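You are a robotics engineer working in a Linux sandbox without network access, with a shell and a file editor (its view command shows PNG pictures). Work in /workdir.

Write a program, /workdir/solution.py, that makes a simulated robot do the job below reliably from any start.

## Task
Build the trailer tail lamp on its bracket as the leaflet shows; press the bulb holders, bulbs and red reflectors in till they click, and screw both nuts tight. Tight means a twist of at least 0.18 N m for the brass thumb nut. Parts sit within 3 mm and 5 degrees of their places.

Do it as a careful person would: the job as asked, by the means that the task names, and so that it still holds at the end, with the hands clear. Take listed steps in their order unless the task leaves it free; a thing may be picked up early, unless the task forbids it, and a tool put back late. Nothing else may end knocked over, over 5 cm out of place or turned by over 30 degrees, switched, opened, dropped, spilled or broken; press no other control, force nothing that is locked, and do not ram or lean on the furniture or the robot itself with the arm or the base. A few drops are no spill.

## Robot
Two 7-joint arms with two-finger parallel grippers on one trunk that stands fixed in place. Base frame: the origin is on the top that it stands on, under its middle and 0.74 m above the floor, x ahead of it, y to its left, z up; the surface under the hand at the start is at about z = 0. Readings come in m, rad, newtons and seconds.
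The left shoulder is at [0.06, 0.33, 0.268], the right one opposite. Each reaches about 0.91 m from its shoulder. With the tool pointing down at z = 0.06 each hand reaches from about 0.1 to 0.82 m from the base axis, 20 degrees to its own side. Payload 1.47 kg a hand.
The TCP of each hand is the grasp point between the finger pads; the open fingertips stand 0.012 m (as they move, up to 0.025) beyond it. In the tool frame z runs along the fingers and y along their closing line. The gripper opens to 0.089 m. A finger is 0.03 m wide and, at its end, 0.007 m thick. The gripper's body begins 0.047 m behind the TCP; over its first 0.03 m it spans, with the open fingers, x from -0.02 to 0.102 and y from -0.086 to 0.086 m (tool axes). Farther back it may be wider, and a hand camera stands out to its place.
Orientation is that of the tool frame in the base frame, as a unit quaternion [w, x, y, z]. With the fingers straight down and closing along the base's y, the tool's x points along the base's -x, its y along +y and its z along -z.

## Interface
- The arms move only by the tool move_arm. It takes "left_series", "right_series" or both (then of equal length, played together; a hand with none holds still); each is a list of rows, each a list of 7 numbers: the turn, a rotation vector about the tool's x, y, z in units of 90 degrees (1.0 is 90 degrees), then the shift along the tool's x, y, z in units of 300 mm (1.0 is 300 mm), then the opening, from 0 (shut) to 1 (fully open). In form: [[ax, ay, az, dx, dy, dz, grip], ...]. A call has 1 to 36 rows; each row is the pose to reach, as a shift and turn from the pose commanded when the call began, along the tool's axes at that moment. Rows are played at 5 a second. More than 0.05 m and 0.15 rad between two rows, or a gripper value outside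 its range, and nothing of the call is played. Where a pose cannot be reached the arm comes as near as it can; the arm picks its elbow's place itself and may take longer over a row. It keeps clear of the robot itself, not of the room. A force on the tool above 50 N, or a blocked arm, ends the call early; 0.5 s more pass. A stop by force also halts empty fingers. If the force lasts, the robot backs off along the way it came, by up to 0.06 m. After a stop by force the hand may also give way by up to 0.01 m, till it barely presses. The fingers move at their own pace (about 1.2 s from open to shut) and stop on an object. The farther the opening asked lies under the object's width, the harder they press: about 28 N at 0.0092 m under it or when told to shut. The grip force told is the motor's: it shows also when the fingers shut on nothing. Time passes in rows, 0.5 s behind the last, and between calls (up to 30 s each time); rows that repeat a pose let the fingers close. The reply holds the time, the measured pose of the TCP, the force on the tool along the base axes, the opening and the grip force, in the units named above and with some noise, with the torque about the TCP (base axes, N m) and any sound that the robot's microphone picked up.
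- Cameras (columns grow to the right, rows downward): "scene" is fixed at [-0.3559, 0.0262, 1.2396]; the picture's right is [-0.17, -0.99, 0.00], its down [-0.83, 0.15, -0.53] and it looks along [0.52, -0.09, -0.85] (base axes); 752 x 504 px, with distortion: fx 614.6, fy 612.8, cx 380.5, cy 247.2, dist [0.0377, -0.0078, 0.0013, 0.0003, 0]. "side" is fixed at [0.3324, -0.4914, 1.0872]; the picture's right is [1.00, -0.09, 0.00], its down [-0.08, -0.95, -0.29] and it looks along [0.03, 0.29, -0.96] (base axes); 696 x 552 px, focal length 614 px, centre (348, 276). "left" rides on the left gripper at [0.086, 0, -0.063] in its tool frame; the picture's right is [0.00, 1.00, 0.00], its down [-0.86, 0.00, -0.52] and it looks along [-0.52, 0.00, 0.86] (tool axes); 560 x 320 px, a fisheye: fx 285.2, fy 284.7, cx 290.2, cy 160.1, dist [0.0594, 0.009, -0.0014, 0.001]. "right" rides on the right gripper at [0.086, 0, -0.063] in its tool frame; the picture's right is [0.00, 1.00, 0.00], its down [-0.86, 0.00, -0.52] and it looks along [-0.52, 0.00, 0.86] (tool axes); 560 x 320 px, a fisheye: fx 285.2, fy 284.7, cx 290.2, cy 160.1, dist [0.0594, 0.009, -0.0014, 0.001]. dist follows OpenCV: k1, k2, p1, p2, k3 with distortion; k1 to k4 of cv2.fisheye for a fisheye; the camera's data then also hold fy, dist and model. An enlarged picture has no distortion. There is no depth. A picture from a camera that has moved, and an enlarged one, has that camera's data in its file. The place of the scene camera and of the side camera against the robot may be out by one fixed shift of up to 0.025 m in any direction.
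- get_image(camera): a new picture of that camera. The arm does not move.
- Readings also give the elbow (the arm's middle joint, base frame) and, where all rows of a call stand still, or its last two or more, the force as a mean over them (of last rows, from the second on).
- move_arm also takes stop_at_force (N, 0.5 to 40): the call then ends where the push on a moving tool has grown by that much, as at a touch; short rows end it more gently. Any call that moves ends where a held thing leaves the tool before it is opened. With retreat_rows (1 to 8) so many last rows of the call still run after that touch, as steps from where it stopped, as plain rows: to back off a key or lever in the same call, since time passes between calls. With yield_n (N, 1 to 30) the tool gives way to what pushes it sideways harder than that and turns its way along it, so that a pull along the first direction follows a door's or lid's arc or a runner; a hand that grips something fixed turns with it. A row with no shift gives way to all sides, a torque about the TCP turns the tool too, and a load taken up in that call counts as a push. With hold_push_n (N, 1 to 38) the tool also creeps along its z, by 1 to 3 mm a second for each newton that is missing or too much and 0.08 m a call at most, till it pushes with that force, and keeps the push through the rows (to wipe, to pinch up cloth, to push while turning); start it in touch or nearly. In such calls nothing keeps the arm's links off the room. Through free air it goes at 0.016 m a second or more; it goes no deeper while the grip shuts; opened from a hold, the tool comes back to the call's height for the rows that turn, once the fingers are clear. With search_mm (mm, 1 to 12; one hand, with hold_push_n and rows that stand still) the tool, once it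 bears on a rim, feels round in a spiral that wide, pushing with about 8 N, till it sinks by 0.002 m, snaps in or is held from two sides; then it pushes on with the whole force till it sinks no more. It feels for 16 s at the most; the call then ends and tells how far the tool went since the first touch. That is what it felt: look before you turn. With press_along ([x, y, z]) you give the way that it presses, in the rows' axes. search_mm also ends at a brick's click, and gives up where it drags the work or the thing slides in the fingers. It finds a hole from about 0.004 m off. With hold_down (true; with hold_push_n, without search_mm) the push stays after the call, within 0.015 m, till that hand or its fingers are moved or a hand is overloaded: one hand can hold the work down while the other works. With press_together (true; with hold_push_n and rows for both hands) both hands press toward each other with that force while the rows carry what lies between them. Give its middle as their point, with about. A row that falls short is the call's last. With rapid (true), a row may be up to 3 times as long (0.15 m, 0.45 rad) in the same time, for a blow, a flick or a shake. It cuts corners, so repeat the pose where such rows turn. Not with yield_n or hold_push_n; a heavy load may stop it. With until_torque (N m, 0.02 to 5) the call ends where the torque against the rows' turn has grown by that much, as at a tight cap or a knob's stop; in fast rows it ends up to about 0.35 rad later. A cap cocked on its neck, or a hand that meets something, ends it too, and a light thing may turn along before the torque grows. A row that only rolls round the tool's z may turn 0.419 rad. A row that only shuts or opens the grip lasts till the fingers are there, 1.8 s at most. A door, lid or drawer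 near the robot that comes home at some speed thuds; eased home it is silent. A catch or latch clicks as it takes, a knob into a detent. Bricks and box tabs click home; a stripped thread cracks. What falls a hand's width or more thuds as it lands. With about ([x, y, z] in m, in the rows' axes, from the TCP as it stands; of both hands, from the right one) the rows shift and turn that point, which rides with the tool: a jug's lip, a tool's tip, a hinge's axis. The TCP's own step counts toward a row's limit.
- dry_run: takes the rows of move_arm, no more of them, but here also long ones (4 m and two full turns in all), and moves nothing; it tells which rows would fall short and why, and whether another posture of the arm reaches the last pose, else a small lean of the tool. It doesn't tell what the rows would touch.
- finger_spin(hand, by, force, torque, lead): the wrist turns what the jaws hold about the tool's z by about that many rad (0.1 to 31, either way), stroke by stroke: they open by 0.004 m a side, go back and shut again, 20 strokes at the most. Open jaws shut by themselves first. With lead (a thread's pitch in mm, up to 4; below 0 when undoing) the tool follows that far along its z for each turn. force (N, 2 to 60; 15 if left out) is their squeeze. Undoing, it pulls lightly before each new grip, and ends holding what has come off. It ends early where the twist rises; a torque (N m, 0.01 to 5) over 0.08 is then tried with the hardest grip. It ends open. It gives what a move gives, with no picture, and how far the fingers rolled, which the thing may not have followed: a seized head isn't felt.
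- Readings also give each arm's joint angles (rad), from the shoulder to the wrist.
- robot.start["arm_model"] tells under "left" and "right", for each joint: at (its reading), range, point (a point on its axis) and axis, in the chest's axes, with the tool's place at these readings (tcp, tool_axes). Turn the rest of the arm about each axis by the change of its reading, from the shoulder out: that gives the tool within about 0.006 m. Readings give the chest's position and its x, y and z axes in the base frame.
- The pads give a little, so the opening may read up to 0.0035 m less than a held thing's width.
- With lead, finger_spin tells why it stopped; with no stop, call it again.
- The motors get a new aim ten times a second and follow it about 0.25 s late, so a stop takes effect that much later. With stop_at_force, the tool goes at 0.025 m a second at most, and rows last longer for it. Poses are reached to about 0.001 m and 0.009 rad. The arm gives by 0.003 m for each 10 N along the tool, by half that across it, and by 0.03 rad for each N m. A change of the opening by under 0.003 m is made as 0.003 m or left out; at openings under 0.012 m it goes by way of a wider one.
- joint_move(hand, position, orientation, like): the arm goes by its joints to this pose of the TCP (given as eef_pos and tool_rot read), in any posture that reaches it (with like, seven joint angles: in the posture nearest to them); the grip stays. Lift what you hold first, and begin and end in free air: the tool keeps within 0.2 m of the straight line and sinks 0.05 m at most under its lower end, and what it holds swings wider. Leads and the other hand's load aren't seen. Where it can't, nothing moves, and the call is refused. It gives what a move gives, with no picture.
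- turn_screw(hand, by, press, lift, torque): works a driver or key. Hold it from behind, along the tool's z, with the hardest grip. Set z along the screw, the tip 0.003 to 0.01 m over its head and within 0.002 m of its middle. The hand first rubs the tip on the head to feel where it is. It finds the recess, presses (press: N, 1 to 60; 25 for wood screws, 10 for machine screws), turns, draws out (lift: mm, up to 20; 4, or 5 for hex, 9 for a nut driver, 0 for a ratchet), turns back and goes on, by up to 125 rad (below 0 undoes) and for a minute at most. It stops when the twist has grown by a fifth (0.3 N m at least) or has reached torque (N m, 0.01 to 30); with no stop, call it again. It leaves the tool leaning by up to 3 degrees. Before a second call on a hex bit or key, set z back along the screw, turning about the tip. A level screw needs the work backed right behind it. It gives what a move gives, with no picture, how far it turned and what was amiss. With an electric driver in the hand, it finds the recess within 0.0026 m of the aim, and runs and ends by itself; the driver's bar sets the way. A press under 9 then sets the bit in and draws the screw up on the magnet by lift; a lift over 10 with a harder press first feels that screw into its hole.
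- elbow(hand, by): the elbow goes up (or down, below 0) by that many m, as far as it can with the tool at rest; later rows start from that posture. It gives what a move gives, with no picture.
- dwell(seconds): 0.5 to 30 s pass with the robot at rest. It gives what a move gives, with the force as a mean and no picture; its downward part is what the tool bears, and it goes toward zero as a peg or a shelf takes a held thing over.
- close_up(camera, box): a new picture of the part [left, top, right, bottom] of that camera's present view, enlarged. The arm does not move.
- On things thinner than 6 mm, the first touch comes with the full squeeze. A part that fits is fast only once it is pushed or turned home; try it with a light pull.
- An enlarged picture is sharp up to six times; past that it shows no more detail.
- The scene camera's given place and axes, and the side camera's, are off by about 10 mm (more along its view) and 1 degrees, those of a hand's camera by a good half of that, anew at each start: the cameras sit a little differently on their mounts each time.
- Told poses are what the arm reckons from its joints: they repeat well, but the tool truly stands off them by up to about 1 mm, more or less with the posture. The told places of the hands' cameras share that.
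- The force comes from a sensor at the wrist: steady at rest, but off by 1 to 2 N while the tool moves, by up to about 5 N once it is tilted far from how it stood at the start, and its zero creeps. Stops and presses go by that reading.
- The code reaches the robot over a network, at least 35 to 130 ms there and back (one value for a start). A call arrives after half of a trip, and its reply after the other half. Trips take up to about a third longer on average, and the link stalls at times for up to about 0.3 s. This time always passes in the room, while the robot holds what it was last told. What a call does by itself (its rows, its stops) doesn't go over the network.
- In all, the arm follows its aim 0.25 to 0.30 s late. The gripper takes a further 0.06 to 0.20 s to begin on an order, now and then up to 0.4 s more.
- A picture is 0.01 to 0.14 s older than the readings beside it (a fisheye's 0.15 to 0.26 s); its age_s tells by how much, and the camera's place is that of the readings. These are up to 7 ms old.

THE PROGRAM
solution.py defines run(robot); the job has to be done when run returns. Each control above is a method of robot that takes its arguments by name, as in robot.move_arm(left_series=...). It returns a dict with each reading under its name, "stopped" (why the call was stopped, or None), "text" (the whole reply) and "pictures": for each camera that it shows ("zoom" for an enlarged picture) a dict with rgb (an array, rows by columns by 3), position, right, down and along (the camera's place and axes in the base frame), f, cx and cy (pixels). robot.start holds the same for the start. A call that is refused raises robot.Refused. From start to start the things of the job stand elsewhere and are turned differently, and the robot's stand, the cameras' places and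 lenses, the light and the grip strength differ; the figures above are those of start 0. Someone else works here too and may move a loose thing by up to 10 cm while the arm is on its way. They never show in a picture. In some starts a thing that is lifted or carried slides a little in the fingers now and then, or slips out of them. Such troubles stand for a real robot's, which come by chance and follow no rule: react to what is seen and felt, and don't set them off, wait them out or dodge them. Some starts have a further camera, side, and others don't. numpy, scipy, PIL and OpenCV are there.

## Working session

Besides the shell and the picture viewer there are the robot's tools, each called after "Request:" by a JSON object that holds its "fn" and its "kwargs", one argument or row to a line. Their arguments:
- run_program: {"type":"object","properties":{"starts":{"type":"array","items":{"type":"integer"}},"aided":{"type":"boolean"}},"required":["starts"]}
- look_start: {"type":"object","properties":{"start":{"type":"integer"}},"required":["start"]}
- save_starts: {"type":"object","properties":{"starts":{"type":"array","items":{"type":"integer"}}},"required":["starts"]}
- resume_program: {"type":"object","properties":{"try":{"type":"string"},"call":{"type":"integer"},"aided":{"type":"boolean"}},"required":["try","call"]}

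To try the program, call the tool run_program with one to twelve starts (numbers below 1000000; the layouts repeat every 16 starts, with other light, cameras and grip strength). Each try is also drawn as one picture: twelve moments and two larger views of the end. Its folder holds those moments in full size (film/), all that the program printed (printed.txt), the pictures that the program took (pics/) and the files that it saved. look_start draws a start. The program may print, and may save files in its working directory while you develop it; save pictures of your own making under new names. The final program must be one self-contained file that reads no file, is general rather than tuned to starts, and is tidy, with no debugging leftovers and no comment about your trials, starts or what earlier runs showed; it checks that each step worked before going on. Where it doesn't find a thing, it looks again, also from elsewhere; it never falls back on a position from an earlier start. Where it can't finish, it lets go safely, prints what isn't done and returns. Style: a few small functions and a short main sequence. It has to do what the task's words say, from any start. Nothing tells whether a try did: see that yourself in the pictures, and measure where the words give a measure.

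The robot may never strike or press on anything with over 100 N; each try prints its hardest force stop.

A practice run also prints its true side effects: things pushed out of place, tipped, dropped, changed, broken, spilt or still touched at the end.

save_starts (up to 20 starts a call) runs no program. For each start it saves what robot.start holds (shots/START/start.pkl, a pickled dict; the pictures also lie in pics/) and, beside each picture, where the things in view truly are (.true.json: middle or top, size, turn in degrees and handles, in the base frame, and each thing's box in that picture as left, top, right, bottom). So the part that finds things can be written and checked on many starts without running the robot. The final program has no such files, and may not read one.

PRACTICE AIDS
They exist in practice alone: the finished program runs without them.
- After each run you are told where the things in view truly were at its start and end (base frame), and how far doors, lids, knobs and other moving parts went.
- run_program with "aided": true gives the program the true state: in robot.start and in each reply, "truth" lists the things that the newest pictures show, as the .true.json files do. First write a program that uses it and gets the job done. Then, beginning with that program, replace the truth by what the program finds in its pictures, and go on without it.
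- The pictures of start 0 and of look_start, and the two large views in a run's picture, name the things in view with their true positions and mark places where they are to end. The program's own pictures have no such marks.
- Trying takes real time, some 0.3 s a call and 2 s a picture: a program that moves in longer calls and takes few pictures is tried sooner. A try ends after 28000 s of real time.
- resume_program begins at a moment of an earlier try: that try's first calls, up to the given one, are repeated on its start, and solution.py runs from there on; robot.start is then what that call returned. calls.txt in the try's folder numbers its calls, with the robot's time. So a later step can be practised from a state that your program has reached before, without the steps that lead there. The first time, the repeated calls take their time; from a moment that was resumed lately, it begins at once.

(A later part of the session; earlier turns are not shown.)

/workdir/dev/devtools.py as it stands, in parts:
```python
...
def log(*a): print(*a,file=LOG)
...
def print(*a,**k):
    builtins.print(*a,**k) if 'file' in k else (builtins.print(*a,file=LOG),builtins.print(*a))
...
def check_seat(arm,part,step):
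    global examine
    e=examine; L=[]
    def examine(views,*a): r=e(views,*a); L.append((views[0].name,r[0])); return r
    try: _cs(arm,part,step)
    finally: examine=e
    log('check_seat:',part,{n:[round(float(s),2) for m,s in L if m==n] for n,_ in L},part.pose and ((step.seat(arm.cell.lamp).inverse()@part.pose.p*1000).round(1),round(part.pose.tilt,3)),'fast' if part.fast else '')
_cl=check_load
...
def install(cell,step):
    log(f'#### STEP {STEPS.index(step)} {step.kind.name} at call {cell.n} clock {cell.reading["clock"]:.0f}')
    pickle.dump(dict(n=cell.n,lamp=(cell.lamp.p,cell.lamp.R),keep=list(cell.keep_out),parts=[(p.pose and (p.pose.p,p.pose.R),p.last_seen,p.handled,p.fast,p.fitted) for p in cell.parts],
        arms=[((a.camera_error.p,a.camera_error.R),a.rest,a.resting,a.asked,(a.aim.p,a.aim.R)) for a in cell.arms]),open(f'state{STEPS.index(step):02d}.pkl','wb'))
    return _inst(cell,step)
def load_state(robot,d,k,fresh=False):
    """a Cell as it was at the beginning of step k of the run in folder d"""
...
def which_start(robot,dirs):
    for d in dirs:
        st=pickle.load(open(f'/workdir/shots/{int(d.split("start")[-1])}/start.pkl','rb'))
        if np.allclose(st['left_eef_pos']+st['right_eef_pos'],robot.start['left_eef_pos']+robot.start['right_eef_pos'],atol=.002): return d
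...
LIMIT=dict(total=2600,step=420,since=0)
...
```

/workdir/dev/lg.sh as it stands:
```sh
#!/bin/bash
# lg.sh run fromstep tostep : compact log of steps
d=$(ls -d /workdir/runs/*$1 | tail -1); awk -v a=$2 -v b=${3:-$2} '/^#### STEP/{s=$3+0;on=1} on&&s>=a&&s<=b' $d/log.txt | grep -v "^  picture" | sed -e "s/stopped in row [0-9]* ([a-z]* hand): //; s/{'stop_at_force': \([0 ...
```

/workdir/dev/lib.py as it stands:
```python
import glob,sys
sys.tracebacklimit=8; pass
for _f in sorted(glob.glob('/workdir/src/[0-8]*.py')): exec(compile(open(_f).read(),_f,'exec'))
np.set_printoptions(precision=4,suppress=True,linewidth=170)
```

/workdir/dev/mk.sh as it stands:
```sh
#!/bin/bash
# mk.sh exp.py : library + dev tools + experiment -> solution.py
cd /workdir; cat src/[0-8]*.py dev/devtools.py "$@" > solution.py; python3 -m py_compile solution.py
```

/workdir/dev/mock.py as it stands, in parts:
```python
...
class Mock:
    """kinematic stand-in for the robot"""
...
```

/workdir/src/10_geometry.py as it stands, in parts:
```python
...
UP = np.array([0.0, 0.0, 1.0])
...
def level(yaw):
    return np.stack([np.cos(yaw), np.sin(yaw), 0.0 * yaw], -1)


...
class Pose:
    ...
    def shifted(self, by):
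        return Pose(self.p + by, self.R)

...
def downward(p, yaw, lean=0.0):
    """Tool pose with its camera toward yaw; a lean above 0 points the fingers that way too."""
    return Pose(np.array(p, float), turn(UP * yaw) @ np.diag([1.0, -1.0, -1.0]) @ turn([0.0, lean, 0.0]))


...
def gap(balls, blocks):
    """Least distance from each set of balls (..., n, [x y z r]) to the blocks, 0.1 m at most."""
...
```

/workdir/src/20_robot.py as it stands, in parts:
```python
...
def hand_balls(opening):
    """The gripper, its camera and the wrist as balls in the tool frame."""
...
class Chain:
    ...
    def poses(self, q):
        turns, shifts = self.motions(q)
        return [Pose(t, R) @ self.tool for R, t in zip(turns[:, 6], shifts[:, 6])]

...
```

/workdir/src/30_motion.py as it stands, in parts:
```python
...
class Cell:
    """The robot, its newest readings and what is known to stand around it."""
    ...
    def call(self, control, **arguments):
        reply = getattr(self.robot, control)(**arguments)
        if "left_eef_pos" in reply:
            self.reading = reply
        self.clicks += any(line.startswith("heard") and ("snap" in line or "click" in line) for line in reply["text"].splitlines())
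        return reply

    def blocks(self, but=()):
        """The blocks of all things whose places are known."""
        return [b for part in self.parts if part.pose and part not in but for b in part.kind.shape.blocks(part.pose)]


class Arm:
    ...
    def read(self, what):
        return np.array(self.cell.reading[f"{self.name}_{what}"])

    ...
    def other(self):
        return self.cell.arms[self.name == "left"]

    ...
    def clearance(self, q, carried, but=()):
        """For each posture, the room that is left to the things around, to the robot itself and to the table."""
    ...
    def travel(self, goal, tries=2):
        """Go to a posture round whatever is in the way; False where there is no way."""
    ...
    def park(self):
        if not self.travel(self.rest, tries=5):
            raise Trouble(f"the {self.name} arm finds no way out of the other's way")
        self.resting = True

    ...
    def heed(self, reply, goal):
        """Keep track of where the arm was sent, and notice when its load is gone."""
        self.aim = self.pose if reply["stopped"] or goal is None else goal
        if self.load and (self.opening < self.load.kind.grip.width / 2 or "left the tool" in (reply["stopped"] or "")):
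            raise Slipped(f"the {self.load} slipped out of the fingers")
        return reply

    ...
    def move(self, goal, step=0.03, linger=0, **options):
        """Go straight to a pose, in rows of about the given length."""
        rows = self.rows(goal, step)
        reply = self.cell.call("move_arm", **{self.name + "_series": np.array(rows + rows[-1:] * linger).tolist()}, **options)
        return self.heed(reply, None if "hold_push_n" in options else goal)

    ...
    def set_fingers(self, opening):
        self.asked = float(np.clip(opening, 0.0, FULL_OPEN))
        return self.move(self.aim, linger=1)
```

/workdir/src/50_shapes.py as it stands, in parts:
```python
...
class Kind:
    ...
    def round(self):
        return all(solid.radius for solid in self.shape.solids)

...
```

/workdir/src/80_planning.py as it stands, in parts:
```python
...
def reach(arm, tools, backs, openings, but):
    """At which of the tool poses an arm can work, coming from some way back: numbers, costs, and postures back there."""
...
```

View /workdir/runs/020_start50/film.png

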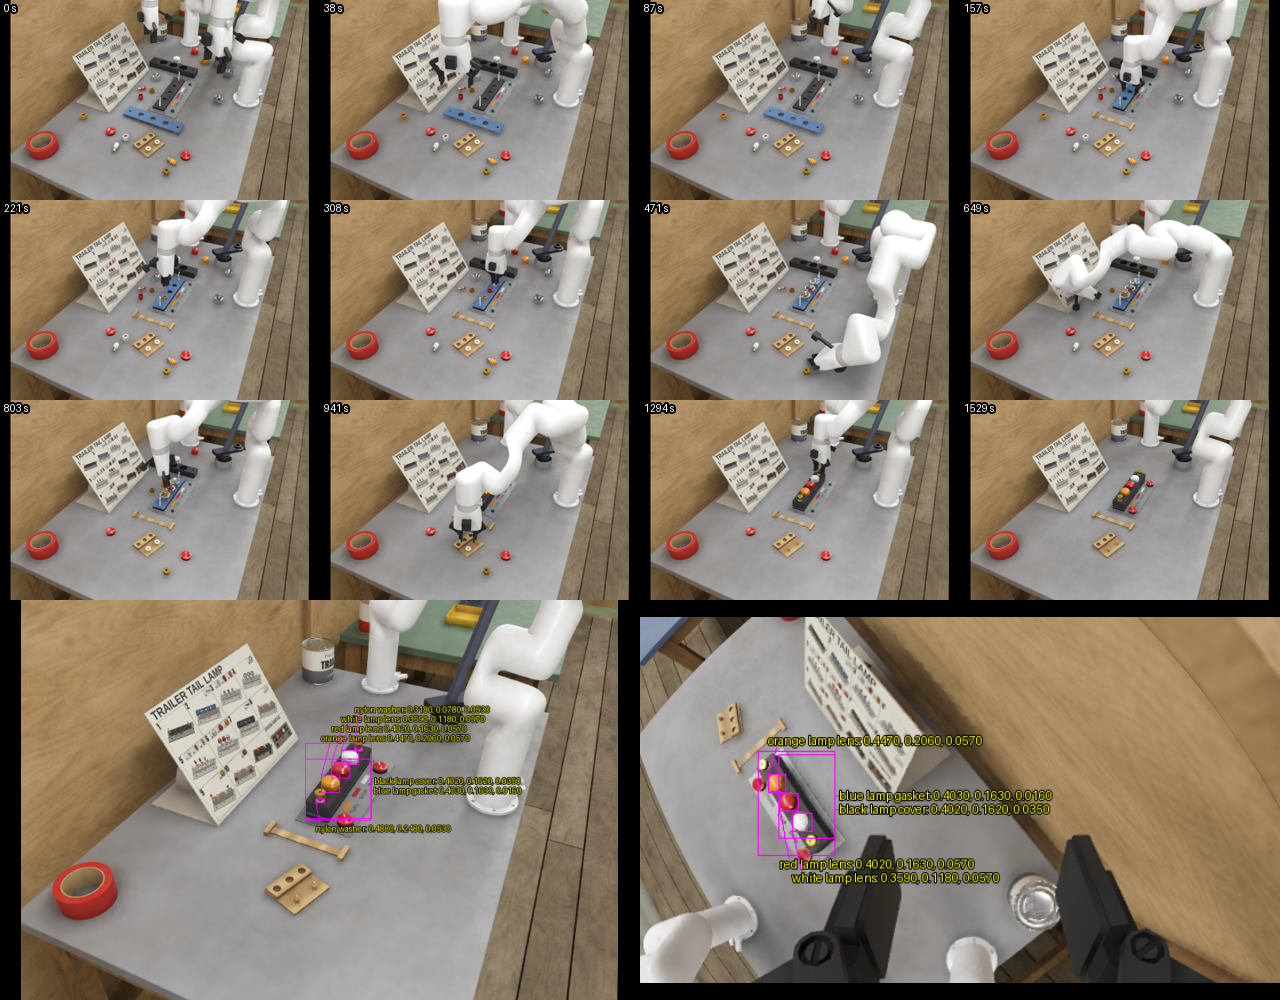

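```bash
cd /workdir; for s in 50 53 56; do echo "--- $s"; grep -E "^(check_seat|#### )" runs/020_start$s/log.txt | sed -e 's/np.float64//g; s/array//; s/\([[, ]-\?\)0\./\1./g; s/check_seat: //; s/#### STEP/#/; s/ at call [0-9]* clock//' | awk '/^#/{printf "\n%s:",$0;next}{sub(/^[a-z ]*/,""); printf " %s",$0}' | sed "s/'v[0-9]*': //g; s/  */ /g" | cut -c1-230; echo; done
```

```text
--- 50

# 0 gasket 95: {[.95, .94, .95, .19]} (([-.2, . , .5]), (0.0)) 
# 1 orange holder 162: {[.36, .9, .9, .17]} (([-1.1, . , 5.6]), (0.0)) {[.85, .85, .85, .21]} (([-.1, -.7, -.6]), (0.0)) fast
# 2 red holder 222: {[.32, .83, .83, .17]} (([-.1, .3, 6.5]), (0.0)) {[.83, .84, .83, .25]} (([-.5, -.2, .8]), (0.0)) fast
# 3 white holder 266: {[.12, .12, .88, .88]} (([ . , -.1, 7.7]), (0.0)) {[.86, .86, .86, .18]} (([-.4, .1, -.7]), (0.0)) fast
# 4 cup 311: {[.9, .9, .91, .2]} (([-.3, .4, -.1]), (0.0)) 
# 5 cup 339: {[.71, .71, .71, .23]} (([-.2, -.2, -.3]), (0.0)) 
# 6 cup 417: {[.9, .9, .9, .56]} (([.3, .1, .1]), (0.0)) 
# 7 orange bulb 452: {[.9, .55, .67, .3]} (([-1. , -.7, 4. ]), (0.0)) {[.83, .82, .69, .25]} (([-.8, -1. , 3.7]), (0.0)) fast
# 8 red bulb 535: {[.86, .86, .6, .16]} (([-.4, .9, 4.1]), (0.0)) {[.85, .58, .64, .15]} (([.2, 1. , 3.6]), (0.0)) fast
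# 9 white bulb 698: {[.77, .75, .66, .25]} (([-.6, -.3, 4.5]), (0.0)) {[.72, .72, .65, .3]} (([-1.3, .2, 3.4]), (0.0)) fast
# 10 orange lens 786: {[.79, .79, .79, .13]} (([-1.1, -.1, 2.2]), (0.0)) 
# 11 red lens 814: {[.76, .77, .77, .14]} (([-.3, .3, 1.9]), (0.0)) 
# 12 white lens 842: {[.83, .83, .83, .18]} (([-.6, -.3, 2.8]), (0.0)) 
# 13 cover 871: {[.68, .68, .67, .1]} (([ .6, -.1, -.7]), (0.0)) 
# 14 washer 904: {[.49, .54, .66, .08]} (([-. , .9, 1. ]), (0.0)) 
# 15 washer 934: {[.49, .51, .51, .08]} (([ .3, -1. , .3]), (0.0)) 
# 16 nut 987: {[.4, .4, .79, .78]} (([-.2, -.9, 9.5]), (0.0)) {[.79, .79, .79, .16]} (([-.4, -.1, 2.8]), (0.0)) fast
# 17 nut 1210: {[.36, .33, .86, .82]} (([-1.3, .8, 8.7]), (0.0)) {[.82, .85, .82, .15]} (([-.6, .6, 1.7]), (0.0)) fast
# 18 reflector 1414: {[.95, .97, .97, .97]} (([-.1, -.5, 2.5]), (0.051)) {[.96, .96, .96, .96]} (([-.2, -.1, 1.2]), (0.0)) fast
# 19 reflector 1470: {[.96, .96, .9, .9]} (([ .2, -.6, 2.2]), (0.069)) {[.96, .92, .92, .92]} (([-.1, -.6, 1.5]), (0.057)) fast

--- 53

# 0 gasket 324: {[.94, .93, .93, .19]} (([-.4, -.5, .1]), (0.0)) 
# 1 orange holder 362: {[.31, .88, .88, .19]} (([-. , -.1, 5.9]), (0.0)) {[.79, .81, .83, .23]} (([-. , -.7, -.1]), (0.0)) fast
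# 2 red holder 418: {[.44, .86, .86, .2]} (([ .3, -.5, 7.1]), (0.0)) {[.88, .88, .88, .22]} (([.8, .1, 1.6]), (0.0)) fast
# 3 white holder 472: {[.83, .83, .84, .17]} (([-. , -.9, 6.1]), (0.0)) {[.82, .84, .19, .1]} (([ .4, -.6, -1.2]), (0.0)) fast
# 4 cup 524: {[.93, .93, .92, .57]} (([-.1, -.2, .3]), (0.0)) 
# 5 cup 562: {[.81, .88, .86, .15]} (([-.2, -.6, -.2]), (0.0)) 
# 6 cup 599: {[.92, .91, .91, .26]} (([ .5, -1.5, .1]), (0.0)) 
# 7 orange bulb 636: {[.85, .85, .57, .11]} (([.4, .4, 3.2]), (0.0)) {[.84, .83, .55, .12]} (([.6, .9, 2.9]), (0.0)) fast
# 8 red bulb 729: {[.69, .69, .69, .44]} (([-.1, -. , 4.3]), (0.0)) {[.79, .79, .5, .38]} (([. , .2, 3.2]), (0.0)) fast
# 9 white bulb 900: {[.62, .62, .49, .25]} (([-.6, -.2, 3. ]), (0.0)) {[.62, .51, .56, .26]} (([-1.2, .1, 2.5]), (0.0)) fast
# 10 orange lens 993: {[.85, .85, .85, .12]} (([.6, .6, 1.6]), (0.0)) 
# 11 red lens 1263: {[.76, .76, .76, .14]} (([ . , -.5, 2.2]), (0.0)) 
# 12 white lens 1292: {[.84, .85, .85, .3]} (([ .4, -.2, 2.8]), (0.0)) 
# 13 cover 1325: {[.66, .65, .62, .12]} (([-.6, .4, -.7]), (0.0)) 
# 14 washer 1360: {[.4, .4, .4, .06]} (([-.4, -.1, .7]), (0.0)) 
# 15 washer 1391: {[.66, .86, .49, .12]} (([ .8, -.5, 1.2]), (0.0)) 
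# 16 nut 1423: {[.3, .83, .81, .76]} (([1.5, .1, 8.5]), (0.0)) {[.86, .86, .86, .12]} (([ .7, -.5, 2.8]), (0.0)) fast
# 17 nut 1640: {[.34, .77, .77, .77]} (([-.1, -.2, 9.9]), (0.0)) {[.77, .77, .78, .13]} (([-.5, -.1, 2.3]), (0.0)) fast
# 18 reflector 1864: {[.88, .75, .76, .5]} (([ .3, -.6, 1.5]), (0.085)) {[.97, .97, .97, .97]} (([ .5, -.3, 1.4]), (0.061)) fast
# 19 reflector 2020: {[.83, .83, .83, .83]} (([-.2, .1, 1.8]), (0.0)) {[.91, .91, .92, .92]} (([ .2, -.2, .4]), (0.0)) fast

--- 56

# 0 gasket 142: {[.94, .94, .94, .19]} (([-.3, .5, -.2]), (0.0)) 
# 1 orange holder 194: {[.39, .92, .92, .16]} (([-1. , .4, 5.7]), (0.0)) {[.94, .94, .16, .2]} (([-.5, -.3, -1.6]), (0.0)) fast
# 2 red holder 347: {[.21, .93, .93, .14]} (([-1.3, -. , 7.4]), (0.0)) {[.94, .94, .27, .2]} (([-1. , .3, -.3]), (0.0)) fast
# 3 white holder 402: {[.15, .15, .88, .88]} (([ .4, -.3, 8. ]), (0.0)) {[.22, .22, .89, .88]} (([.8, .1, 8.8]), (0.0)) {[.22, .22, .9, .9]} (([ .7, -. , 7.9]), (0.0)) {[.84, .83, .83, .28]} (([ .6, -.4, -.5]), (0.0)) fast
# 4 cup 514: {[.89, .89, .89, .28]} (([ 1.3, -. , -.1]), (0.0)) 
# 5 cup 544: {[.85, .84, .85, .19]} (([-.4, .1, -.2]), (0.0)) 
# 6 cup 588: {[.91, .91, .91, .21]} (([ .7, -.6, -.3]), (0.0)) 
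# 7 orange bulb 630: {[.87, .87, .5, .22]} (([.2, .3, 3.3]), (0.0)) {[.74, .74, .49, .23]} (([.1, .3, 2.1]), (0.0)) fast
# 8 red bulb 717: {[.6, .85, .5, .2]} (([-.1, .1, 3.4]), (0.0)) {[.88, .62, .64, .19]} (([-.7, -.2, 3.4]), (0.0)) fast
# 9 white bulb 805: {[.73, .72, .62, .24]} (([ .7, -.8, 4.3]), (0.0)) {[.69, .54, .59, .28]} (([ . , -2.2, 4.3]), (0.0)) fast
# 10 orange lens 977: {[.83, .84, .86, .24]} (([-2. , .8, 2. ]), (0.0)) 
# 11 red lens 1013: {[.73, .73, .73, .1]} (([.8, . , 1.7]), (0.0)) 
# 12 white lens 1216: {[.79, .8, .8, .33]} (([.1, .8, 2. ]), (0.0)) 
# 13 cover 1251: {[.81, .81, .81, .06]} (([-.7, -.3, -1.1]), (0.0)) 
# 14 washer 1306: {[.52, .52, .52, .06]} (([-2.2, -.4, .1]), (0.0)) 
# 15 washer 1341: {[.45, .45, .47, .06]} (([-.1, .7, .5]), (0.0)) 
# 16 nut 1374: {[.41, .8, .79, .79]} (([-1.2, .9, 8.6]), (0.0)) {[.82, .82, .81, .11]} (([-.8, .4, 2.3]), (0.0)) fast
# 17 nut 1594: {[.36, .79, .78, .77]} (([.2, . , 9. ]), (0.0)) {[.79, .79, .78, .14]} (([.2, .3, 1.5]), (0.0)) fast
# 18 reflector 1813: {[.95, .95, .95, .95]} (([ .5, -. , 1.4]), (0.0)) {[.92, .89, .89, .89]} (([.5, .2, 1. ]), (0.056)) fast
# 19 reflector 1869: {[.96, .95, .95, .95]} (([ .2, -.8, 1.9]), (0.074)) {[.94, .96, .96, .96]} (([ .6, -.5, .9]), (0.054)) fast
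```

```bash
cd /workdir; for s in 50 53 56; do echo "--- $s"; awk '/^#### STEP/{st=$3} /heard/{h=$0; sub(/.*heard/,"",h); f=$0; sub(/.*hold_push_n.: /,"",f); sub(/,.*/,"",f); printf "%s:%s%s ",st,(index($0,"hold_push")?f:"-"),h}' runs/020_start$s/log.txt | cut -c1-400; echo; done; W=210 dev/lg.sh 020_start50 16 | tail -22; W=170 dev/lg.sh 020_start50 7 | tail -26
```

```text
--- 50
1:22: snap 2:22: snap 3:22: snap 7:22: snap 8:22: snap 9:22: snap 18:30: snap 19:22: snap 

--- 53
1:22: snap 2:22: snap 3:22: snap 7:22: snap 8:30: snap 9:22: snap 18:30: snap 19:30: snap 

--- 56
1:30: snap | stopped in row 3 (right hand): the force on the tool passed its limit at 50 N (the readings are from after the stop) 2:22: snap 3:22: snap 7:22: snap 8:22: snap 9:22: snap 18:12: snap 19:30: snap 

  [627] 1026s m l {push: 1.5,'yield_n': 1} p[.4867,.2486,.0905] F[-1.0,.4,2.2] w0.0259 
  [628] 1027s m l  p[.4865,.2489,.0895] F[.0,.4,.0] w0.0353 
  [629] 1029s m l  p[.4863,.2486,.1592] F[.3,.0,-.8] w0.0353 
check_seat: nut {'v0631': [.4, .4, .79, .78]} (array([-.2, -.9,  9.5]), (0.0)) 
  [632] 1032s m l  p[.4864,.2486,.1591] F[.1,-.1,-.5] w0.0353 
  [633] 1032s joint l  p[.488,.2481,.1429] F[.1,.2,-.3] w0.0353 
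  [634] 1033s m l  p[.4879,.2482,.1137] F[-.2,.1,-.2] w0.0353 
  [635] 1034s m l  p[.4872,.2482,.0934] F[-.2,.4,-.2] w0.0353 
  [636] 1035s m l  p[.4882,.2474,.0933] F[-.1,-.1,-.3] w0.0353 
  [637] 1036s m l  p[.4881,.2475,.0933] F[.2,.2,-.2] w0.0353 
  [638] 1087s finge l {'by': 12.566370614359172,'lead': 1.25,'torque': .25} p[.4876,.2483,.091] F[.0,.5,-.2] w0.0392 fingers rolled: 12.566 | strokes: 6
  [639] 1088s m l  p[.4872,.2473,.0909] F[-.3,.1,-.1] w0.0392 
  [640] 1089s m l  p[.4876,.2482,.0907] F[.2,-.1,.0] w0.0392 
  [641] 1140s finge l {'by': 12.566370614359172,'lead': 1.25,'torque': .25} p[.4871,.2486,.0879] F[.4,-.1,-.4] w0.0392 fingers rolled: 12.566 | strokes: 6
  [642] 1141s m l  p[.4881,.247,.089] F[.0,.3,-.1] w0.0392 
  [643] 1142s m l  p[.4872,.2487,.0879] F[.1,.3,-.1] w0.0392 
  [644] 1143s m l  p[.4873,.2486,.0879] F[.0,.0,.0] w0.0392 
  [645] 1194s finge l {'by': 12.566370614359172,'lead': 1.25,'torque': .25} p[.4876,.2484,.0851] F[-.2,.4,-.1] w0.0392 fingers rolled: 12.566 | strokes: 6
  [646] 1195s m l  p[.4875,.2481,.0864] F[-.3,.4,-.5] w0.0392 
  [647] 1207s finge l {'by': 12.566370614359172,'lead': 1.25,'torque': .25} p[.4874,.2483,.0863] F[.0,.1,-.3] w0.0396 fingers rolled: .349 | strokes: 2 | stopped: the twist at the wrist rose to the torque asked
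  [648] 1209s m l  p[.4871,.2487,.1562] F[-.2,.1,-.1] w0.0396 
check_seat: nut {'v0650': [.79, .79, .79, .16]} (array([-.4, -.1,  2.8]), (0.0)) fast
  [297] 491s m l  p[.4091,.4942,.1022] F[.0,.3,-.1] w0.0376 
  [298] 492s m l  p[.4087,.4935,.1008] F[.1,.2,.1] w0.0376 
  [299] 493s m l  p[.409,.494,.1023] F[-.1,.3,-.2] w0.0376 
  [300] 496s m l feel5 p[.4087,.4936,.0524] F[-.4,.1,-.1] w0.0376 
  [301] 496s m l  p[.4088,.4933,.0511] F[.2,.0,.0] w0.0376 
  [302] 497s m l  p[.4091,.4946,.0521] F[.1,.1,-.2] w0.0376 
  [303] 499s m l  p[.4091,.4945,.052] F[-.1,.5,-.3] w0.0187 
  [304] 500s m l  p[.4088,.494,.1116] F[.2,.1,-.4] w0.0187 
  [305] 502s joint l  p[.4467,.2051,.1257] F[-.1,.5,-.2] w0.0187 
check_load: v0307 shift [.1 .5 .9] turn [ . -. -.] edges .31
lamp_in: shift [-.0811  .07    .2969] yaw .0012 tilt .0013
  [308] 504s m l  p[.4464,.207,.1057] F[-.2,.1,-.4] w0.0187 
  [309] 508s m l feel3.5 p[.4466,.2073,.0732] F[.2,.1,.4] w0.0187 FORCE
  [310] 510s m l  p[.4466,.2073,.0732] F[.1,.1,.2] w0.0284 
  [311] 512s m l  p[.4469,.2072,.143] F[.0,.1,.2] w0.0284 
check_seat: orange bulb {'v0313': [.9, .55, .67, .3]} (array([-1. , -.7,  4. ]), (0.0)) 
  [314] 515s m l  p[.447,.2071,.1427] F[-.2,.1,.0] w0.0 
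  [315] 516s joint l  p[.447,.2073,.1373] F[.2,-.2,-.3] w0.0 
  [316] 517s m l  p[.4466,.2074,.1142] F[.0,.1,-.1] w0.0 
  [317] 518s m l  p[.4474,.2071,.1153] F[.1,-.1,-.1] w0.0 
  [318] 522s m l feel3 p[.4483,.2068,.0884] F[.0,.0,.5] w0.0 FORCE
  [319] 526s m l {push: 12,'yield_n': 1.2} p[.4503,.2065,.0879] F[-.6,.1,12.2] w0.0 
  [320] 529s m l {push: 22,'yield_n': 1.2} p[.4484,.2068,.0869] F[-.1,-.2,21.9] w0.0 heard: snap
  [321] 532s m l {push: 1.5,'yield_n': 1.2} p[.4434,.2082,.0875] F[-.1,.2,.5] w0.0 
  [322] 534s m l  p[.4469,.207,.1576] F[-.1,.3,-.3] w0.0 
check_seat: orange bulb {'v0324': [.83, .82, .69, .25]} (array([-.8, -1. ,  3.7]), (0.0)) fast
```

```bash
cd /workdir; W=175 dev/lg.sh 020_start48 1 | head -60
```

```text
#### STEP 1 orange holder at call 91 clock 170
plan_next: == orange holder FIT right cost2.2 slants .20 .20 open0.042 from [ .0609 -.2235 -.001 ] to [ .3587 -.1191  .0115] hold [.0028 .     .0434]
  [92] 174s m r  p[.4036,-.1633,.1037] F[.3,.0,-.1] w0.0415 
  [93] 176s joint r  p[.2738,.0558,.1855] F[-.8,-1.4,.0] w0.0415 
  [94] 179s joint r  p[.0532,-.2159,.1114] F[.7,.7,-.1] w0.0415 
examine: v0096 orange holder .87 moved [-.1  .4 -.2] -> [ .0608 -.2231 -.0002] yaw-0.785 tilt0.000
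  [97] 181s m r  p[.056,-.2183,.0926] F[.6,.6,.0] w0.0415 
  [98] 183s m r feel5 p[.0571,-.2193,.085] F[.8,.4,-.2] w0.0415 right hand out of reach,approached as far as the arm can: row 3 (row 3: the arm would meet the robot's body; sh
  [99] 184s m r  p[.057,-.2192,.0851] F[.8,.5,-.1] w0.0415 right hand out of reach,approached as far as the arm can: row 1 (row 1: the arm would meet the robot's body; short b
  [100] 184s m r  p[.057,-.2192,.0851] F[.9,.4,-.2] w0.0415 right hand out of reach,approached as far as the arm can: row 1 (row 1: the arm would meet the robot's body; short 
  [101] 186s m r  p[.057,-.2192,.085] F[.8,.5,-.1] w0.0 
  [102] 188s m r  p[.057,-.2192,.085] F[.7,.5,-.1] w0.0418 
  [103] 189s m r  p[.0506,-.2134,.1283] F[.8,.5,-.4] w0.0418 right hand out of reach,approached as far as the arm can: row 2 (row 2: the arm would meet the robot's body; short
the fingers did not close on the orange holder; trying again
plan_next: == orange holder FIT right cost2.5 slants .20 .20 open0.042 from [ .0608 -.2231 -.0002] to [ .3587 -.1191  .0115] hold [.0028 .     .0434]
  [104] 192s m r  p[.0506,-.2135,.1282] F[.8,.4,-.4] w0.0418 
  [105] 194s joint r  p[.2357,.0105,.3151] F[-.6,-1.4,.1] w0.0418 
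  [106] 197s joint r  p[.1619,.0628,.5708] F[.8,-2.5,1.8] w0.0418 
  [107] 199s joint r  p[.0208,.0927,.4436] F[-.3,-2.8,2.0] w0.0418 
  [108] 201s joint r  p[.1589,-.0639,.1821] F[-.7,-.7,.0] w0.0418 
  [109] joint_move REFUSED it found no way there; nothing moved {'position': [.068, -.215, .112], 'like': [.348, -.469, .7, 2.832, -2.724, -.926, -.116]}
  [110] 203s joint r  p[.0734,-.1373,.1082] F[.2,.2,-.2] w0.0418 
  [111] joint_move REFUSED it found no way there; nothing moved {'position': [.068, -.215, .112], 'like': [.348, -.469, .7, 2.832, -2.724, -.926, -.116]}
  [112] joint_move REFUSED it found no way there; nothing moved {'position': [.045, -.189, .113], 'like': [.385, -.369, .585, 2.835, -2.601, -.913, -.172]}
the right arm finds no way; trying again
plan_next: == orange holder FIT right cost2.5 slants .20 .20 open0.042 from [ .0608 -.2231 -.0002] to [ .3587 -.1191  .0115] hold [.0028 .     .0434]
  [113] 205s m r  p[.0738,-.1369,.1085] F[.1,-.1,-.1] w0.0418 
  [114] 208s joint r  p[.1311,-.0248,.1178] F[-.6,-.9,.2] w0.0418 
  [115] 211s joint r  p[.1646,.1302,.417] F[-.3,-2.2,1.3] w0.0418 
  [116] 214s joint r  p[.2145,.021,.2563] F[-.7,-1.1,.0] w0.0418 
  [117] 216s joint r  p[.0533,-.2158,.1121] F[.7,.6,-.4] w0.0418 
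examine: v0119 orange holder .01 moved [ .3 -.7  . ] -> [ .0611 -.2238  .    ] yaw-0.785 tilt0.000
take_stock: missing  | hunches orange bulb .36 [ .665 -.824], orange bulb .30 [ 1.107 -.375]
plan_next: == orange holder FIT right cost1.4 slants .00 .00 open0.042 from [ .1306 -.2123 -.0004] to [ .3587 -.1191  .0115] hold [.     .     .0409]
  [120] 219s m r  p[.0535,-.2155,.1122] F[.6,.6,-.4] w0.0418 
  [121] 221s joint r  p[.1305,-.2125,.11] F[.2,.1,-.3] w0.0418 
examine: v0123 orange holder .75 moved [ .6 -.3 -.1] -> [ .1312 -.2126 -.0001] yaw2.749 tilt0.000
  [124] 224s m r  p[.131,-.213,.0908] F[.2,.2,.0] w0.0418 
  [125] 225s m r  p[.1309,-.212,.091] F[.3,.1,-.2] w0.0418 
  [126] 226s m r  p[.1309,-.212,.091] F[.2,.1,-.1] w0.0418 
  [127] 228s m r feel5 p[.1313,-.2123,.0502] F[.2,.1,.1] w0.0418 right hand out of reach,approached as far as the arm can: row 10 (row 10: the arm would meet the robot's body;
  [128] 229s m r  p[.1313,-.2122,.0503] F[.1,.1,-.1] w0.0418 right hand out of reach,approached as far as the arm can: row 1 (row 1: the arm would meet the robot's body; short
  [129] 230s m r  p[.1313,-.2122,.0503] F[.2,.1,.0] w0.0418 right hand out of reach,approached as far as the arm can: row 1 (row 1: the arm would meet the robot's body; short 
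  [130] 232s m r  p[.1316,-.2113,.0524] F[-.3,.5,7.0] w0.0 
  [131] 234s m r  p[.1315,-.2114,.0524] F[.2,.0,-.1] w0.0418 
  [132] 235s m r  p[.1318,-.2121,.1346] F[.1,-.1,-.5] w0.0418 
the fingers did not close on the orange holder; trying again
plan_next: == orange holder FIT right cost1.3 slants .00 .00 open0.042 from [ .1312 -.2126 -.0001] to [ .3587 -.1191  .0115] hold [.     .     .0409]
  [133] 237s m r  p[.1317,-.212,.1344] F[.1,.1,-.3] w0.0418 
  [134] 238s joint r  p[.1314,-.2126,.1111] F[.2,.0,.3] w0.0418 
examine: v0136 orange holder .75 moved [ .1  .3 -.1] -> [ .1313 -.2123 -.0001] yaw2.356 tilt0.000
  [137] 241s m r  p[.1316,-.213,.0907] F[.3,.2,-.1] w0.0418 
  [138] 242s m r  p[.1314,-.212,.0907] F[.2,-.1,-.2] w0.0418 
  [139] 243s m r  p[.1314,-.212,.0907] F[.0,.0,-.2] w0.0418 
  [140] 246s m r feel5 p[.131,-.2122,.0464] F[.3,.0,-.2] w0.0418 right hand out of reach,approached as far as the arm can: row 11 (row 11: the arm would meet the robot's body;
  [141] 247s m r  p[.131,-.2122,.0464] F[.2,-.1,-.1] w0.0418 right hand out of reach,approached as far as the arm can: row 1 (row 1: the arm would meet the robot's body; short
  [142] 248s m r  p[.131,-.2122,.0464] F[.2,.0,-.1] w0.0418 right hand out of reach,approached as far as the arm can: row 1 (row 1: the arm would meet the robot's body; short 
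  [143] 249s m r  p[.131,-.2122,.0464] F[.2,-.1,.1] w0.0239 
  [144] 251s m r  p[.131,-.2127,.1148] F[.0,-.2,-.3] w0.0239 
  [145] joint_move REFUSED it found no way there; nothing moved {'position': [.36, -.02, .208], 'like': [1.337, -.392, -.332, 2.74, 1.312, -.129, -.141]}
```

```bash
cd /workdir/dev; cat > t29.py <<'EOF'
exec(open('data.py').read()); import re,ast,collections
for d in sorted(glob.glob('../runs/020_start*')):
    s=int(d.split('start')[-1]); c=Cell(Mock(s%16,globals())); seen=set(); why=collections.Counter()
    for l in open(d+'/log.txt'):
        if 'REFUSED' in l:
            w=l.split('REFUSED ')[1].split(' {')[0]; why[w[:60]]+=1; a=ast.literal_eval('{'+l.split(' {')[1]) 
            if 'like' not in a: continue
            q=np.array(a['like']); arm=min(c.arms,key=lambda m:np.linalg.norm(m.chain.poses(q[None])[0].p-a['position'])); key=tuple(np.round(a['position'],2))
            if key in seen or len(seen)>7: continue
            seen.add(key); arm.other.rest=np.array([np.sign(arm.other.chain.shoulder[1])*arm.other.chain.sense*.5,-.5,0,1.3,0,1.7,0])
            print(' ',l.split(']')[0].strip(),arm.name[0],a['position'],q.round(2).tolist(),'cl',arm.clearance(q[None],hand_balls(.04))[0,1].round(3))
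        elif 'out of reach' in l: why[re.sub(r'[-\d.]+','',l.split('(row')[-1])[:50].strip()]+=1
    print(s,dict(why))
EOF
python3 t29.py
```

```text
  [109 r [0.068, -0.215, 0.112] [0.35, -0.47, 0.7, 2.83, -2.72, -0.93, -0.12] cl 0.007
  [112 r [0.045, -0.189, 0.113] [0.38, -0.37, 0.58, 2.84, -2.6, -0.91, -0.17] cl 0.024
  [145 r [0.36, -0.02, 0.208] [1.34, -0.39, -0.33, 2.74, 1.31, -0.13, -0.14] cl 0.087
  [147 r [0.39, -0.019, 0.2] [1.31, -0.31, -0.43, 2.68, 1.15, -0.03, -0.21] cl 0.089
  [149 r [0.448, -0.062, 0.198] [1.23, -0.26, -0.54, 2.61, 1.12, 0.05, -0.15] cl 0.091
  [170 r [0.342, -0.01, 0.168] [1.67, -0.38, -0.68, 2.74, 1.25, -0.1, 1.27] cl 0.087
  [172 r [0.388, -0.016, 0.17] [1.58, -0.28, -0.74, 2.66, 1.1, 0.04, 1.27] cl 0.09
  [174 r [0.423, -0.044, 0.152] [1.59, -0.18, -0.82, 2.63, 1.04, 0.01, 1.13] cl 0.092
48 {": the arm would meet the robot's body; short by": 13, 'it found no way there; nothing moved': 13}
  [214 l [0.195, 0.296, 0.103] [-0.8, -0.63, 0.7, 2.89, -2.61, -0.84, -0.19] cl 0.018
  [336 l [0.442, 0.009, 0.098] [1.05, 0.64, 0.0, 1.71, -0.81, 1.48, 2.48] cl 0.076
  [337 l [0.442, 0.009, 0.138] [1.06, 0.57, 0.0, 1.71, -0.8, 1.53, 2.43] cl 0.08
  [366 l [0.555, 0.123, 0.101] [0.67, 0.49, 0.0, 1.88, -0.89, 1.12, -0.87] cl 0.083
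50 {": the arm would meet the robot's body; short by": 3, 'it found no way there; nothing moved': 9}
  [274 r [0.343, 0.447, 0.101] [1.21, 1.06, 0.0, 1.13, -0.57, 0.21, -2.47] cl 0.035
  [300 r [0.353, 0.444, 0.101] [1.19, 1.08, 0.0, 1.04, 0.79, 0.38, 2.12] cl 0.052
  [301 r [0.309, 0.468, 0.106] [1.23, 1.09, 0.1, 1.08, 0.72, 0.18, 2.21] cl 0.016
  [322 r [0.343, 0.447, 0.141] [0.84, 1.12, 0.7, 1.07, -1.34, 0.54, -2.22] cl 0.043
51 {'it found no way there; nothing moved': 15}
  [443 l [0.178, 0.18, 0.105] [0.75, -0.25, 0.0, 2.69, 0.13, 1.27, 0.15] cl 0.088
  [444 l [0.098, 0.18, 0.11] [0.57, -0.35, 0.09, 2.85, 0.46, 1.39, -0.12] cl 0.052
  [469 r [0.204, 0.15, 0.099] [0.94, 0.71, 0.0, 1.6, 0.74, 1.56, -2.49] cl 0.073
  [472 r [0.204, 0.15, 0.139] [0.94, 0.64, 0.0, 1.59, 0.74, 1.62, -2.45] cl 0.077
  [490 r [0.201, 0.162, 0.099] [1.06, 1.06, 0.0, 0.96, 0.48, 1.99, -2.61] cl 0.053
  [491 r [0.201, 0.162, 0.139] [1.05, 1.01, 0.0, 0.93, 0.5, 2.06, -2.58] cl 0.056
  [589 r [0.541, -0.538, 0.596] [-0.04, -0.47, -0.35, 2.07, 1.36, 0.4, 0.04] cl 0.084
  [593 r [0.145, -0.409, 0.106] [0.4, -0.44, -0.7, 2.84, 2.72, -0.9, 0.07] cl 0.011
53 {'it found no way there; nothing moved': 22, ": the arm would meet the robot's body; short by": 31, ': the arm is stretched; short by  m and  rad)': 2, ': joint  at its end ( is at the shoulder); short': 1, ': the arm would meet the other arm; short by  m a': 3}
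  [93 l [0.551, 0.267, 0.629] [0.5, -0.56, -0.35, 2.08, 1.31, 0.42, 0.82] cl 0.08
  [94 l [0.519, 0.348, 0.701] [0.41, -0.64, -0.39, 2.0, 1.19, 0.48, 0.85] cl 0.077
  [95 l [0.505, 0.246, 0.665] [0.38, -0.64, -0.24, 2.07, 1.17, 0.55, 0.71] cl 0.077
  [98 l [0.552, 0.317, 0.612] [0.44, -0.57, -0.42, 2.1, 1.19, 0.51, -0.44] cl 0.08
  [112 l [0.453, 0.057, 0.226] [1.14, -0.26, -0.34, 2.58, 1.32, -0.1, -0.95] cl 0.091
  [114 l [0.472, 0.077, 0.221] [1.06, -0.21, -0.31, 2.56, 1.33, -0.13, -1.09] cl 0.092
  [116 l [0.481, 0.056, 0.239] [1.04, -0.22, -0.36, 2.51, 1.25, 0.05, -1.06] cl 0.092
  [472 l [0.501, 0.41, 0.098] [-0.56, 0.51, 0.0, 1.92, 0.79, 1.44, -2.55] cl 0.083
56 {'it found no way there; nothing moved': 35, ": the arm would meet the robot's body; short by": 12}
```

```bash
cd /workdir; ls runs/020_start50 | grep -v "^v0\|^st" ; sed -n '334,338p' runs/020_start50/calls.txt | cut -c1-200; for r in "50 33[2-9]" "50 36[3-8]" "56 (8[7-9]|9[0-9])" "53 44[0-6]"; do set -- $r; echo "-- $1"; grep -E "^  \[$2\]" runs/020_start$1/log.txt | sed -e "s/\([[, ]-\?\)0\./\1./g; s/joint_move REFUSED it found no way there; nothing moved/REF/; s/ F\[[^]]*\]//" | cut -c1-150; done
```

```text
calls.txt
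film
film.png
log.txt
pics
printed.txt
solution.py
334 557.5 s dwell
335 558.2 s move_arm
336 559.4 s joint_move
337 560.5 s dwell
338 560.5 s close_up
-- 50
  [332] 550s move_ l {'stop_at_force': 5} p[.5078,.0741,.0325] w0.0367 
  [333] 552s move_ l  p[.5078,.0742,.0325] w0.0187 
  [334] 553s move_ l  p[.5072,.0742,.0925] w0.0187 
  [335] 555s joint l  p[.4985,.1765,.1158] w0.0187 
  [336] REF {'position': [.442, .009, .098], 'like': [1.051, .641, .0, 1.714, -.806, 1.475, 2.48]}
  [337] REF {'position': [.442, .009, .138], 'like': [1.057, .569, .0, 1.71, -.799, 1.53, 2.429]}
  [338] 556s joint l  p[.494,.1511,.1044] w0.0187 
  [339] REF {'position': [.442, .009, .098], 'like': [1.051, .641, .0, 1.714, -.806, 1.475, 2.48]}
-- 50
  [363] 601s move_ l  p[.5119,.0706,.0303] w0.0184 
  [364] 603s move_ l  p[.5111,.0711,.0905] w0.0184 
  [365] 604s joint l  p[.511,.072,.1302] w0.0184 
  [366] REF {'position': [.555, .123, .101], 'like': [.673, .494, .0, 1.875, -.888, 1.123, -.871]}
  [367] 605s joint l  p[.5624,.1279,.0963] w0.0184 
  [368] REF {'position': [.555, .123, .101], 'like': [.673, .494, .0, 1.875, -.888, 1.123, -.871]}
-- 56
  [87] 192s move_ r  p[.3702,-.0514,.1036] w0.0689 
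  [90] 197s move_ l  p[.3287,.4769,.6917] w0.0416 
  [91] 199s joint r  p[.5345,-.2708,.4158] w0.0689 
  [92] 201s joint r  p[.3278,-.4751,.6919] w0.0689 
  [93] REF {'position': [.551, .267, .629], 'like': [.504, -.561, -.354, 2.082, 1.306, .422, .825]}
  [94] REF {'position': [.519, .348, .701], 'like': [.406, -.636, -.393, 1.995, 1.187, .478, .851]}
  [95] REF {'position': [.505, .246, .665], 'like': [.378, -.639, -.244, 2.073, 1.171, .549, .712]}
  [96] 204s move_ l  p[.3287,.4768,.6917] w0.0416 
  [97] REF {'position': [.551, .267, .629], 'like': [.504, -.561, -.354, 2.082, 1.306, .422, -.55]}
  [98] REF {'position': [.552, .317, .612], 'like': [.436, -.572, -.418, 2.095, 1.188, .51, -.445]}
  [99] 206s joint l  p[.4559,.3151,.7294] w0.0416 
-- 53
  [440] 749s move_ l  p[.1763,.3507,.0297] w0.0367 
  [441] 750s move_ l  p[.1763,.3507,.0297] w0.0187 
  [442] 752s move_ l  p[.1761,.3509,.0895] w0.0184 
  [443] REF {'position': [.178, .18, .105], 'like': [.754, -.246, .0, 2.693, .133, 1.274, .153]}
  [444] REF {'position': [.098, .18, .11], 'like': [.566, -.347, .092, 2.853, .456, 1.387, -.12]}
  [445] 754s joint l  p[.1898,.3511,.1211] w0.0184 
  [446] 758s joint l  p[.1783,.1802,.1049] w0.0184 
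```

```bash
cd /workdir; W=140 dev/lg.sh 020_start48 1 | sed -n '61,200p' | grep -v "REFUSED" | sed "s/ F\[[^]]*\]//" | head -32; cat >> dev/devtools.py <<'EOF'
REC=open('rec.pkl','wb'); _call3=Cell.call
def _recorded(self,control,**a):
    J=lambda: {h:(self.reading[h+'_joint angles'],self.reading[h+'_gripper_width']) for h in('left','right')}
    before=J(); text='REFUSED'
    try: r=_call3(self,control,**a); text=r['text']; return r
    finally:
        if control not in('dwell','close_up'): pickle.dump(dict(n=self.n,control=control,hand=a.get('hand') or ('left' if 'left_series' in a else 'right'),args={k:v for k,v in a.items() if not k.endswith('series')},before=before,after=J(),text=text),REC); REC.flush()
Cell.call=_recorded
EOF
cat > dev/e12.py <<'EOF'
def jm(a,q,like=True):
    P=a.chain.poses(q[None])[0]
    try: r=a.cell.call('joint_move',hand=a.name,position=P.p.tolist(),orientation=np.roll(Rotation.from_matrix(P.R).as_quat(),1).tolist(),**({'like':q.tolist()} if like else {}))
    except a.cell.robot.Refused: return False
    a.heed(r,P); a.resting=False; return True
def run(robot):
    LIMIT.update(total=9000,step=9000)
    d={8:'020_start56',2:'020_start50',5:'020_start53'}[int(which_start(robot,['_start8','_start2','_start5']).split('start')[-1])]
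    c=load_state(robot,d,0,True); rng=np.random.default_rng(int(d[-2:])); t0=c.reading['clock']
    if d.endswith('56'):
        a=c.arms[0]; goal=np.array([0.504,-0.561,-0.354,2.082,1.306,0.422,0.825]); goal=2*goal-a.rest
        for n in (1,2,3,4,8,16):
            a.park(); q0=a.joints; out=[]
            for k in range(1,n+1):
                q=q0+(goal-q0)*k/n; ok=jm(a,q); out.append(f'{np.abs(a.joints-q).max():.2f}' if ok else 'X')
            log('FLIP',n,out,a.joints)
        a.park()
    while c.reading['clock']<t0+1000:
        a=c.arms[int(c.reading['clock']-t0>500)]; u=rng.random(); centre=(a.chain.shoulder if u<.7 else np.zeros(3) if u<.88 else a.other.chain.shoulder)*[1,1,0]
        way=level(rng.uniform(-np.pi,np.pi)); z=rng.uniform(.035,.11); yaw=rng.uniform(-np.pi,np.pi); lean=rng.choice([0,0,.2,.4,.6,.9])*rng.choice([-1,1]); opening=rng.choice([.014,.042,.069])
        line=[downward(centre+way*r+UP*z,yaw,lean) for r in np.linspace(.21,.08,14)]; hb=hand_balls(opening); B=np.array([np.c_[t@hb[:,:3],hb[:,3]] for t in line])
        if gap(B,c.blocks()).min()<.012 or (B[...,2]-B[...,3]).min()<.005 or way[0]*.2+centre[0]<-.05: continue
        k,cost,q=reach(a,line[:1],[UP*.05],(opening,),[])
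        if not len(k): continue
        try:
            a.set_fingers(opening)
            if not a.travel(q[rng.integers(len(k))],1): continue
            a.move(line[0]); a.move(line[-1],.012); a.aim=a.pose; a.move(line[0]); a.aim=a.pose; a.move(line[0].shifted(UP*.05))
        except Trouble as e: log('TROUBLE',e)
        a.shunned=a.shunned[:1]
EOF
dev/mk.sh dev/e12.py
```

```text
  [146] 253s joint r  p[.236,-.1543,.1075] w0.0239 
  [148] 254s joint r  p[.3438,-.1792,.109] w0.0239 
  [151] 256s m r  p[.3431,-.18,.1301] w0.0239 
  [152] 258s joint r  p[.1311,-.2128,.1108] w0.0232 
check_load: v0154 shift [-.   .1  .3] turn [ .    -.001  .   ] edges .60
  [155] 260s m r  p[.1313,-.2128,.0667] w0.0232 
  [156] 264s m r feel2.5 p[.1317,-.2124,.0463] w0.0232 FORCE
  [157] 266s m r  p[.1317,-.2125,.0463] w0.0332 
  [158] 268s m r  p[.1312,-.2123,.1162] w0.0332 
the right arm finds no way; trying again
plan_next: == orange holder FIT right cost1.9 slants .00 .00 open0.042 from [ .1312 -.2126 -.0001] to [ .3587 -.1191  .0115] hold [.     .  
  [159] 270s m r  p[.1312,-.2122,.1165] w0.0425 
  [160] 272s joint r  p[.176,-.1438,.1472] w0.0425 
  [161] 275s joint r  p[.1312,-.2128,.1105] w0.0425 
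examine: v0163 orange holder .80 moved [-.2 -.1 -. ] -> [ .131  -.2126 -.    ] yaw-3.142 tilt0.000
  [164] 278s m r  p[.1313,-.2125,.0906] w0.0425 
  [165] 280s m r feel5 p[.1311,-.2129,.0421] w0.0425 
  [166] 281s m r  p[.1311,-.2129,.0421] w0.0425 
  [167] 282s m r  p[.1311,-.2129,.0421] w0.0425 
  [168] 284s m r  p[.131,-.213,.042] w0.0239 
  [169] 286s m r  p[.1313,-.2138,.1039] w0.0239 
  [171] 287s joint r  p[.2636,-.1384,.112] w0.0239 
  [173] 289s joint r  p[.3247,-.1955,.105] w0.0239 
  [176] 291s m r  p[.3242,-.1963,.1299] w0.0239 
  [177] 292s joint r  p[.1311,-.2128,.1112] w0.0239 
check_load: v0179 shift [-.  -.1 -. ] turn [-.    -.001 -.   ] edges .55
  [180] 295s m r  p[.1312,-.2124,.0616] w0.0239 
  [181] 299s m r feel2.5 p[.1315,-.2125,.0417] w0.0239 FORCE
  [182] 300s m r  p[.1315,-.2125,.0416] w0.0329 
  [183] 302s m r  p[.1314,-.2124,.1114] w0.0329 
the right arm finds no way; trying again
plan_next: == orange holder FIT right cost2.2 slants .00 .00 open0.042 from [ .1312 -.2126 -.0001] to [ .3587 -.1191  .0115] hold [.     .  
```

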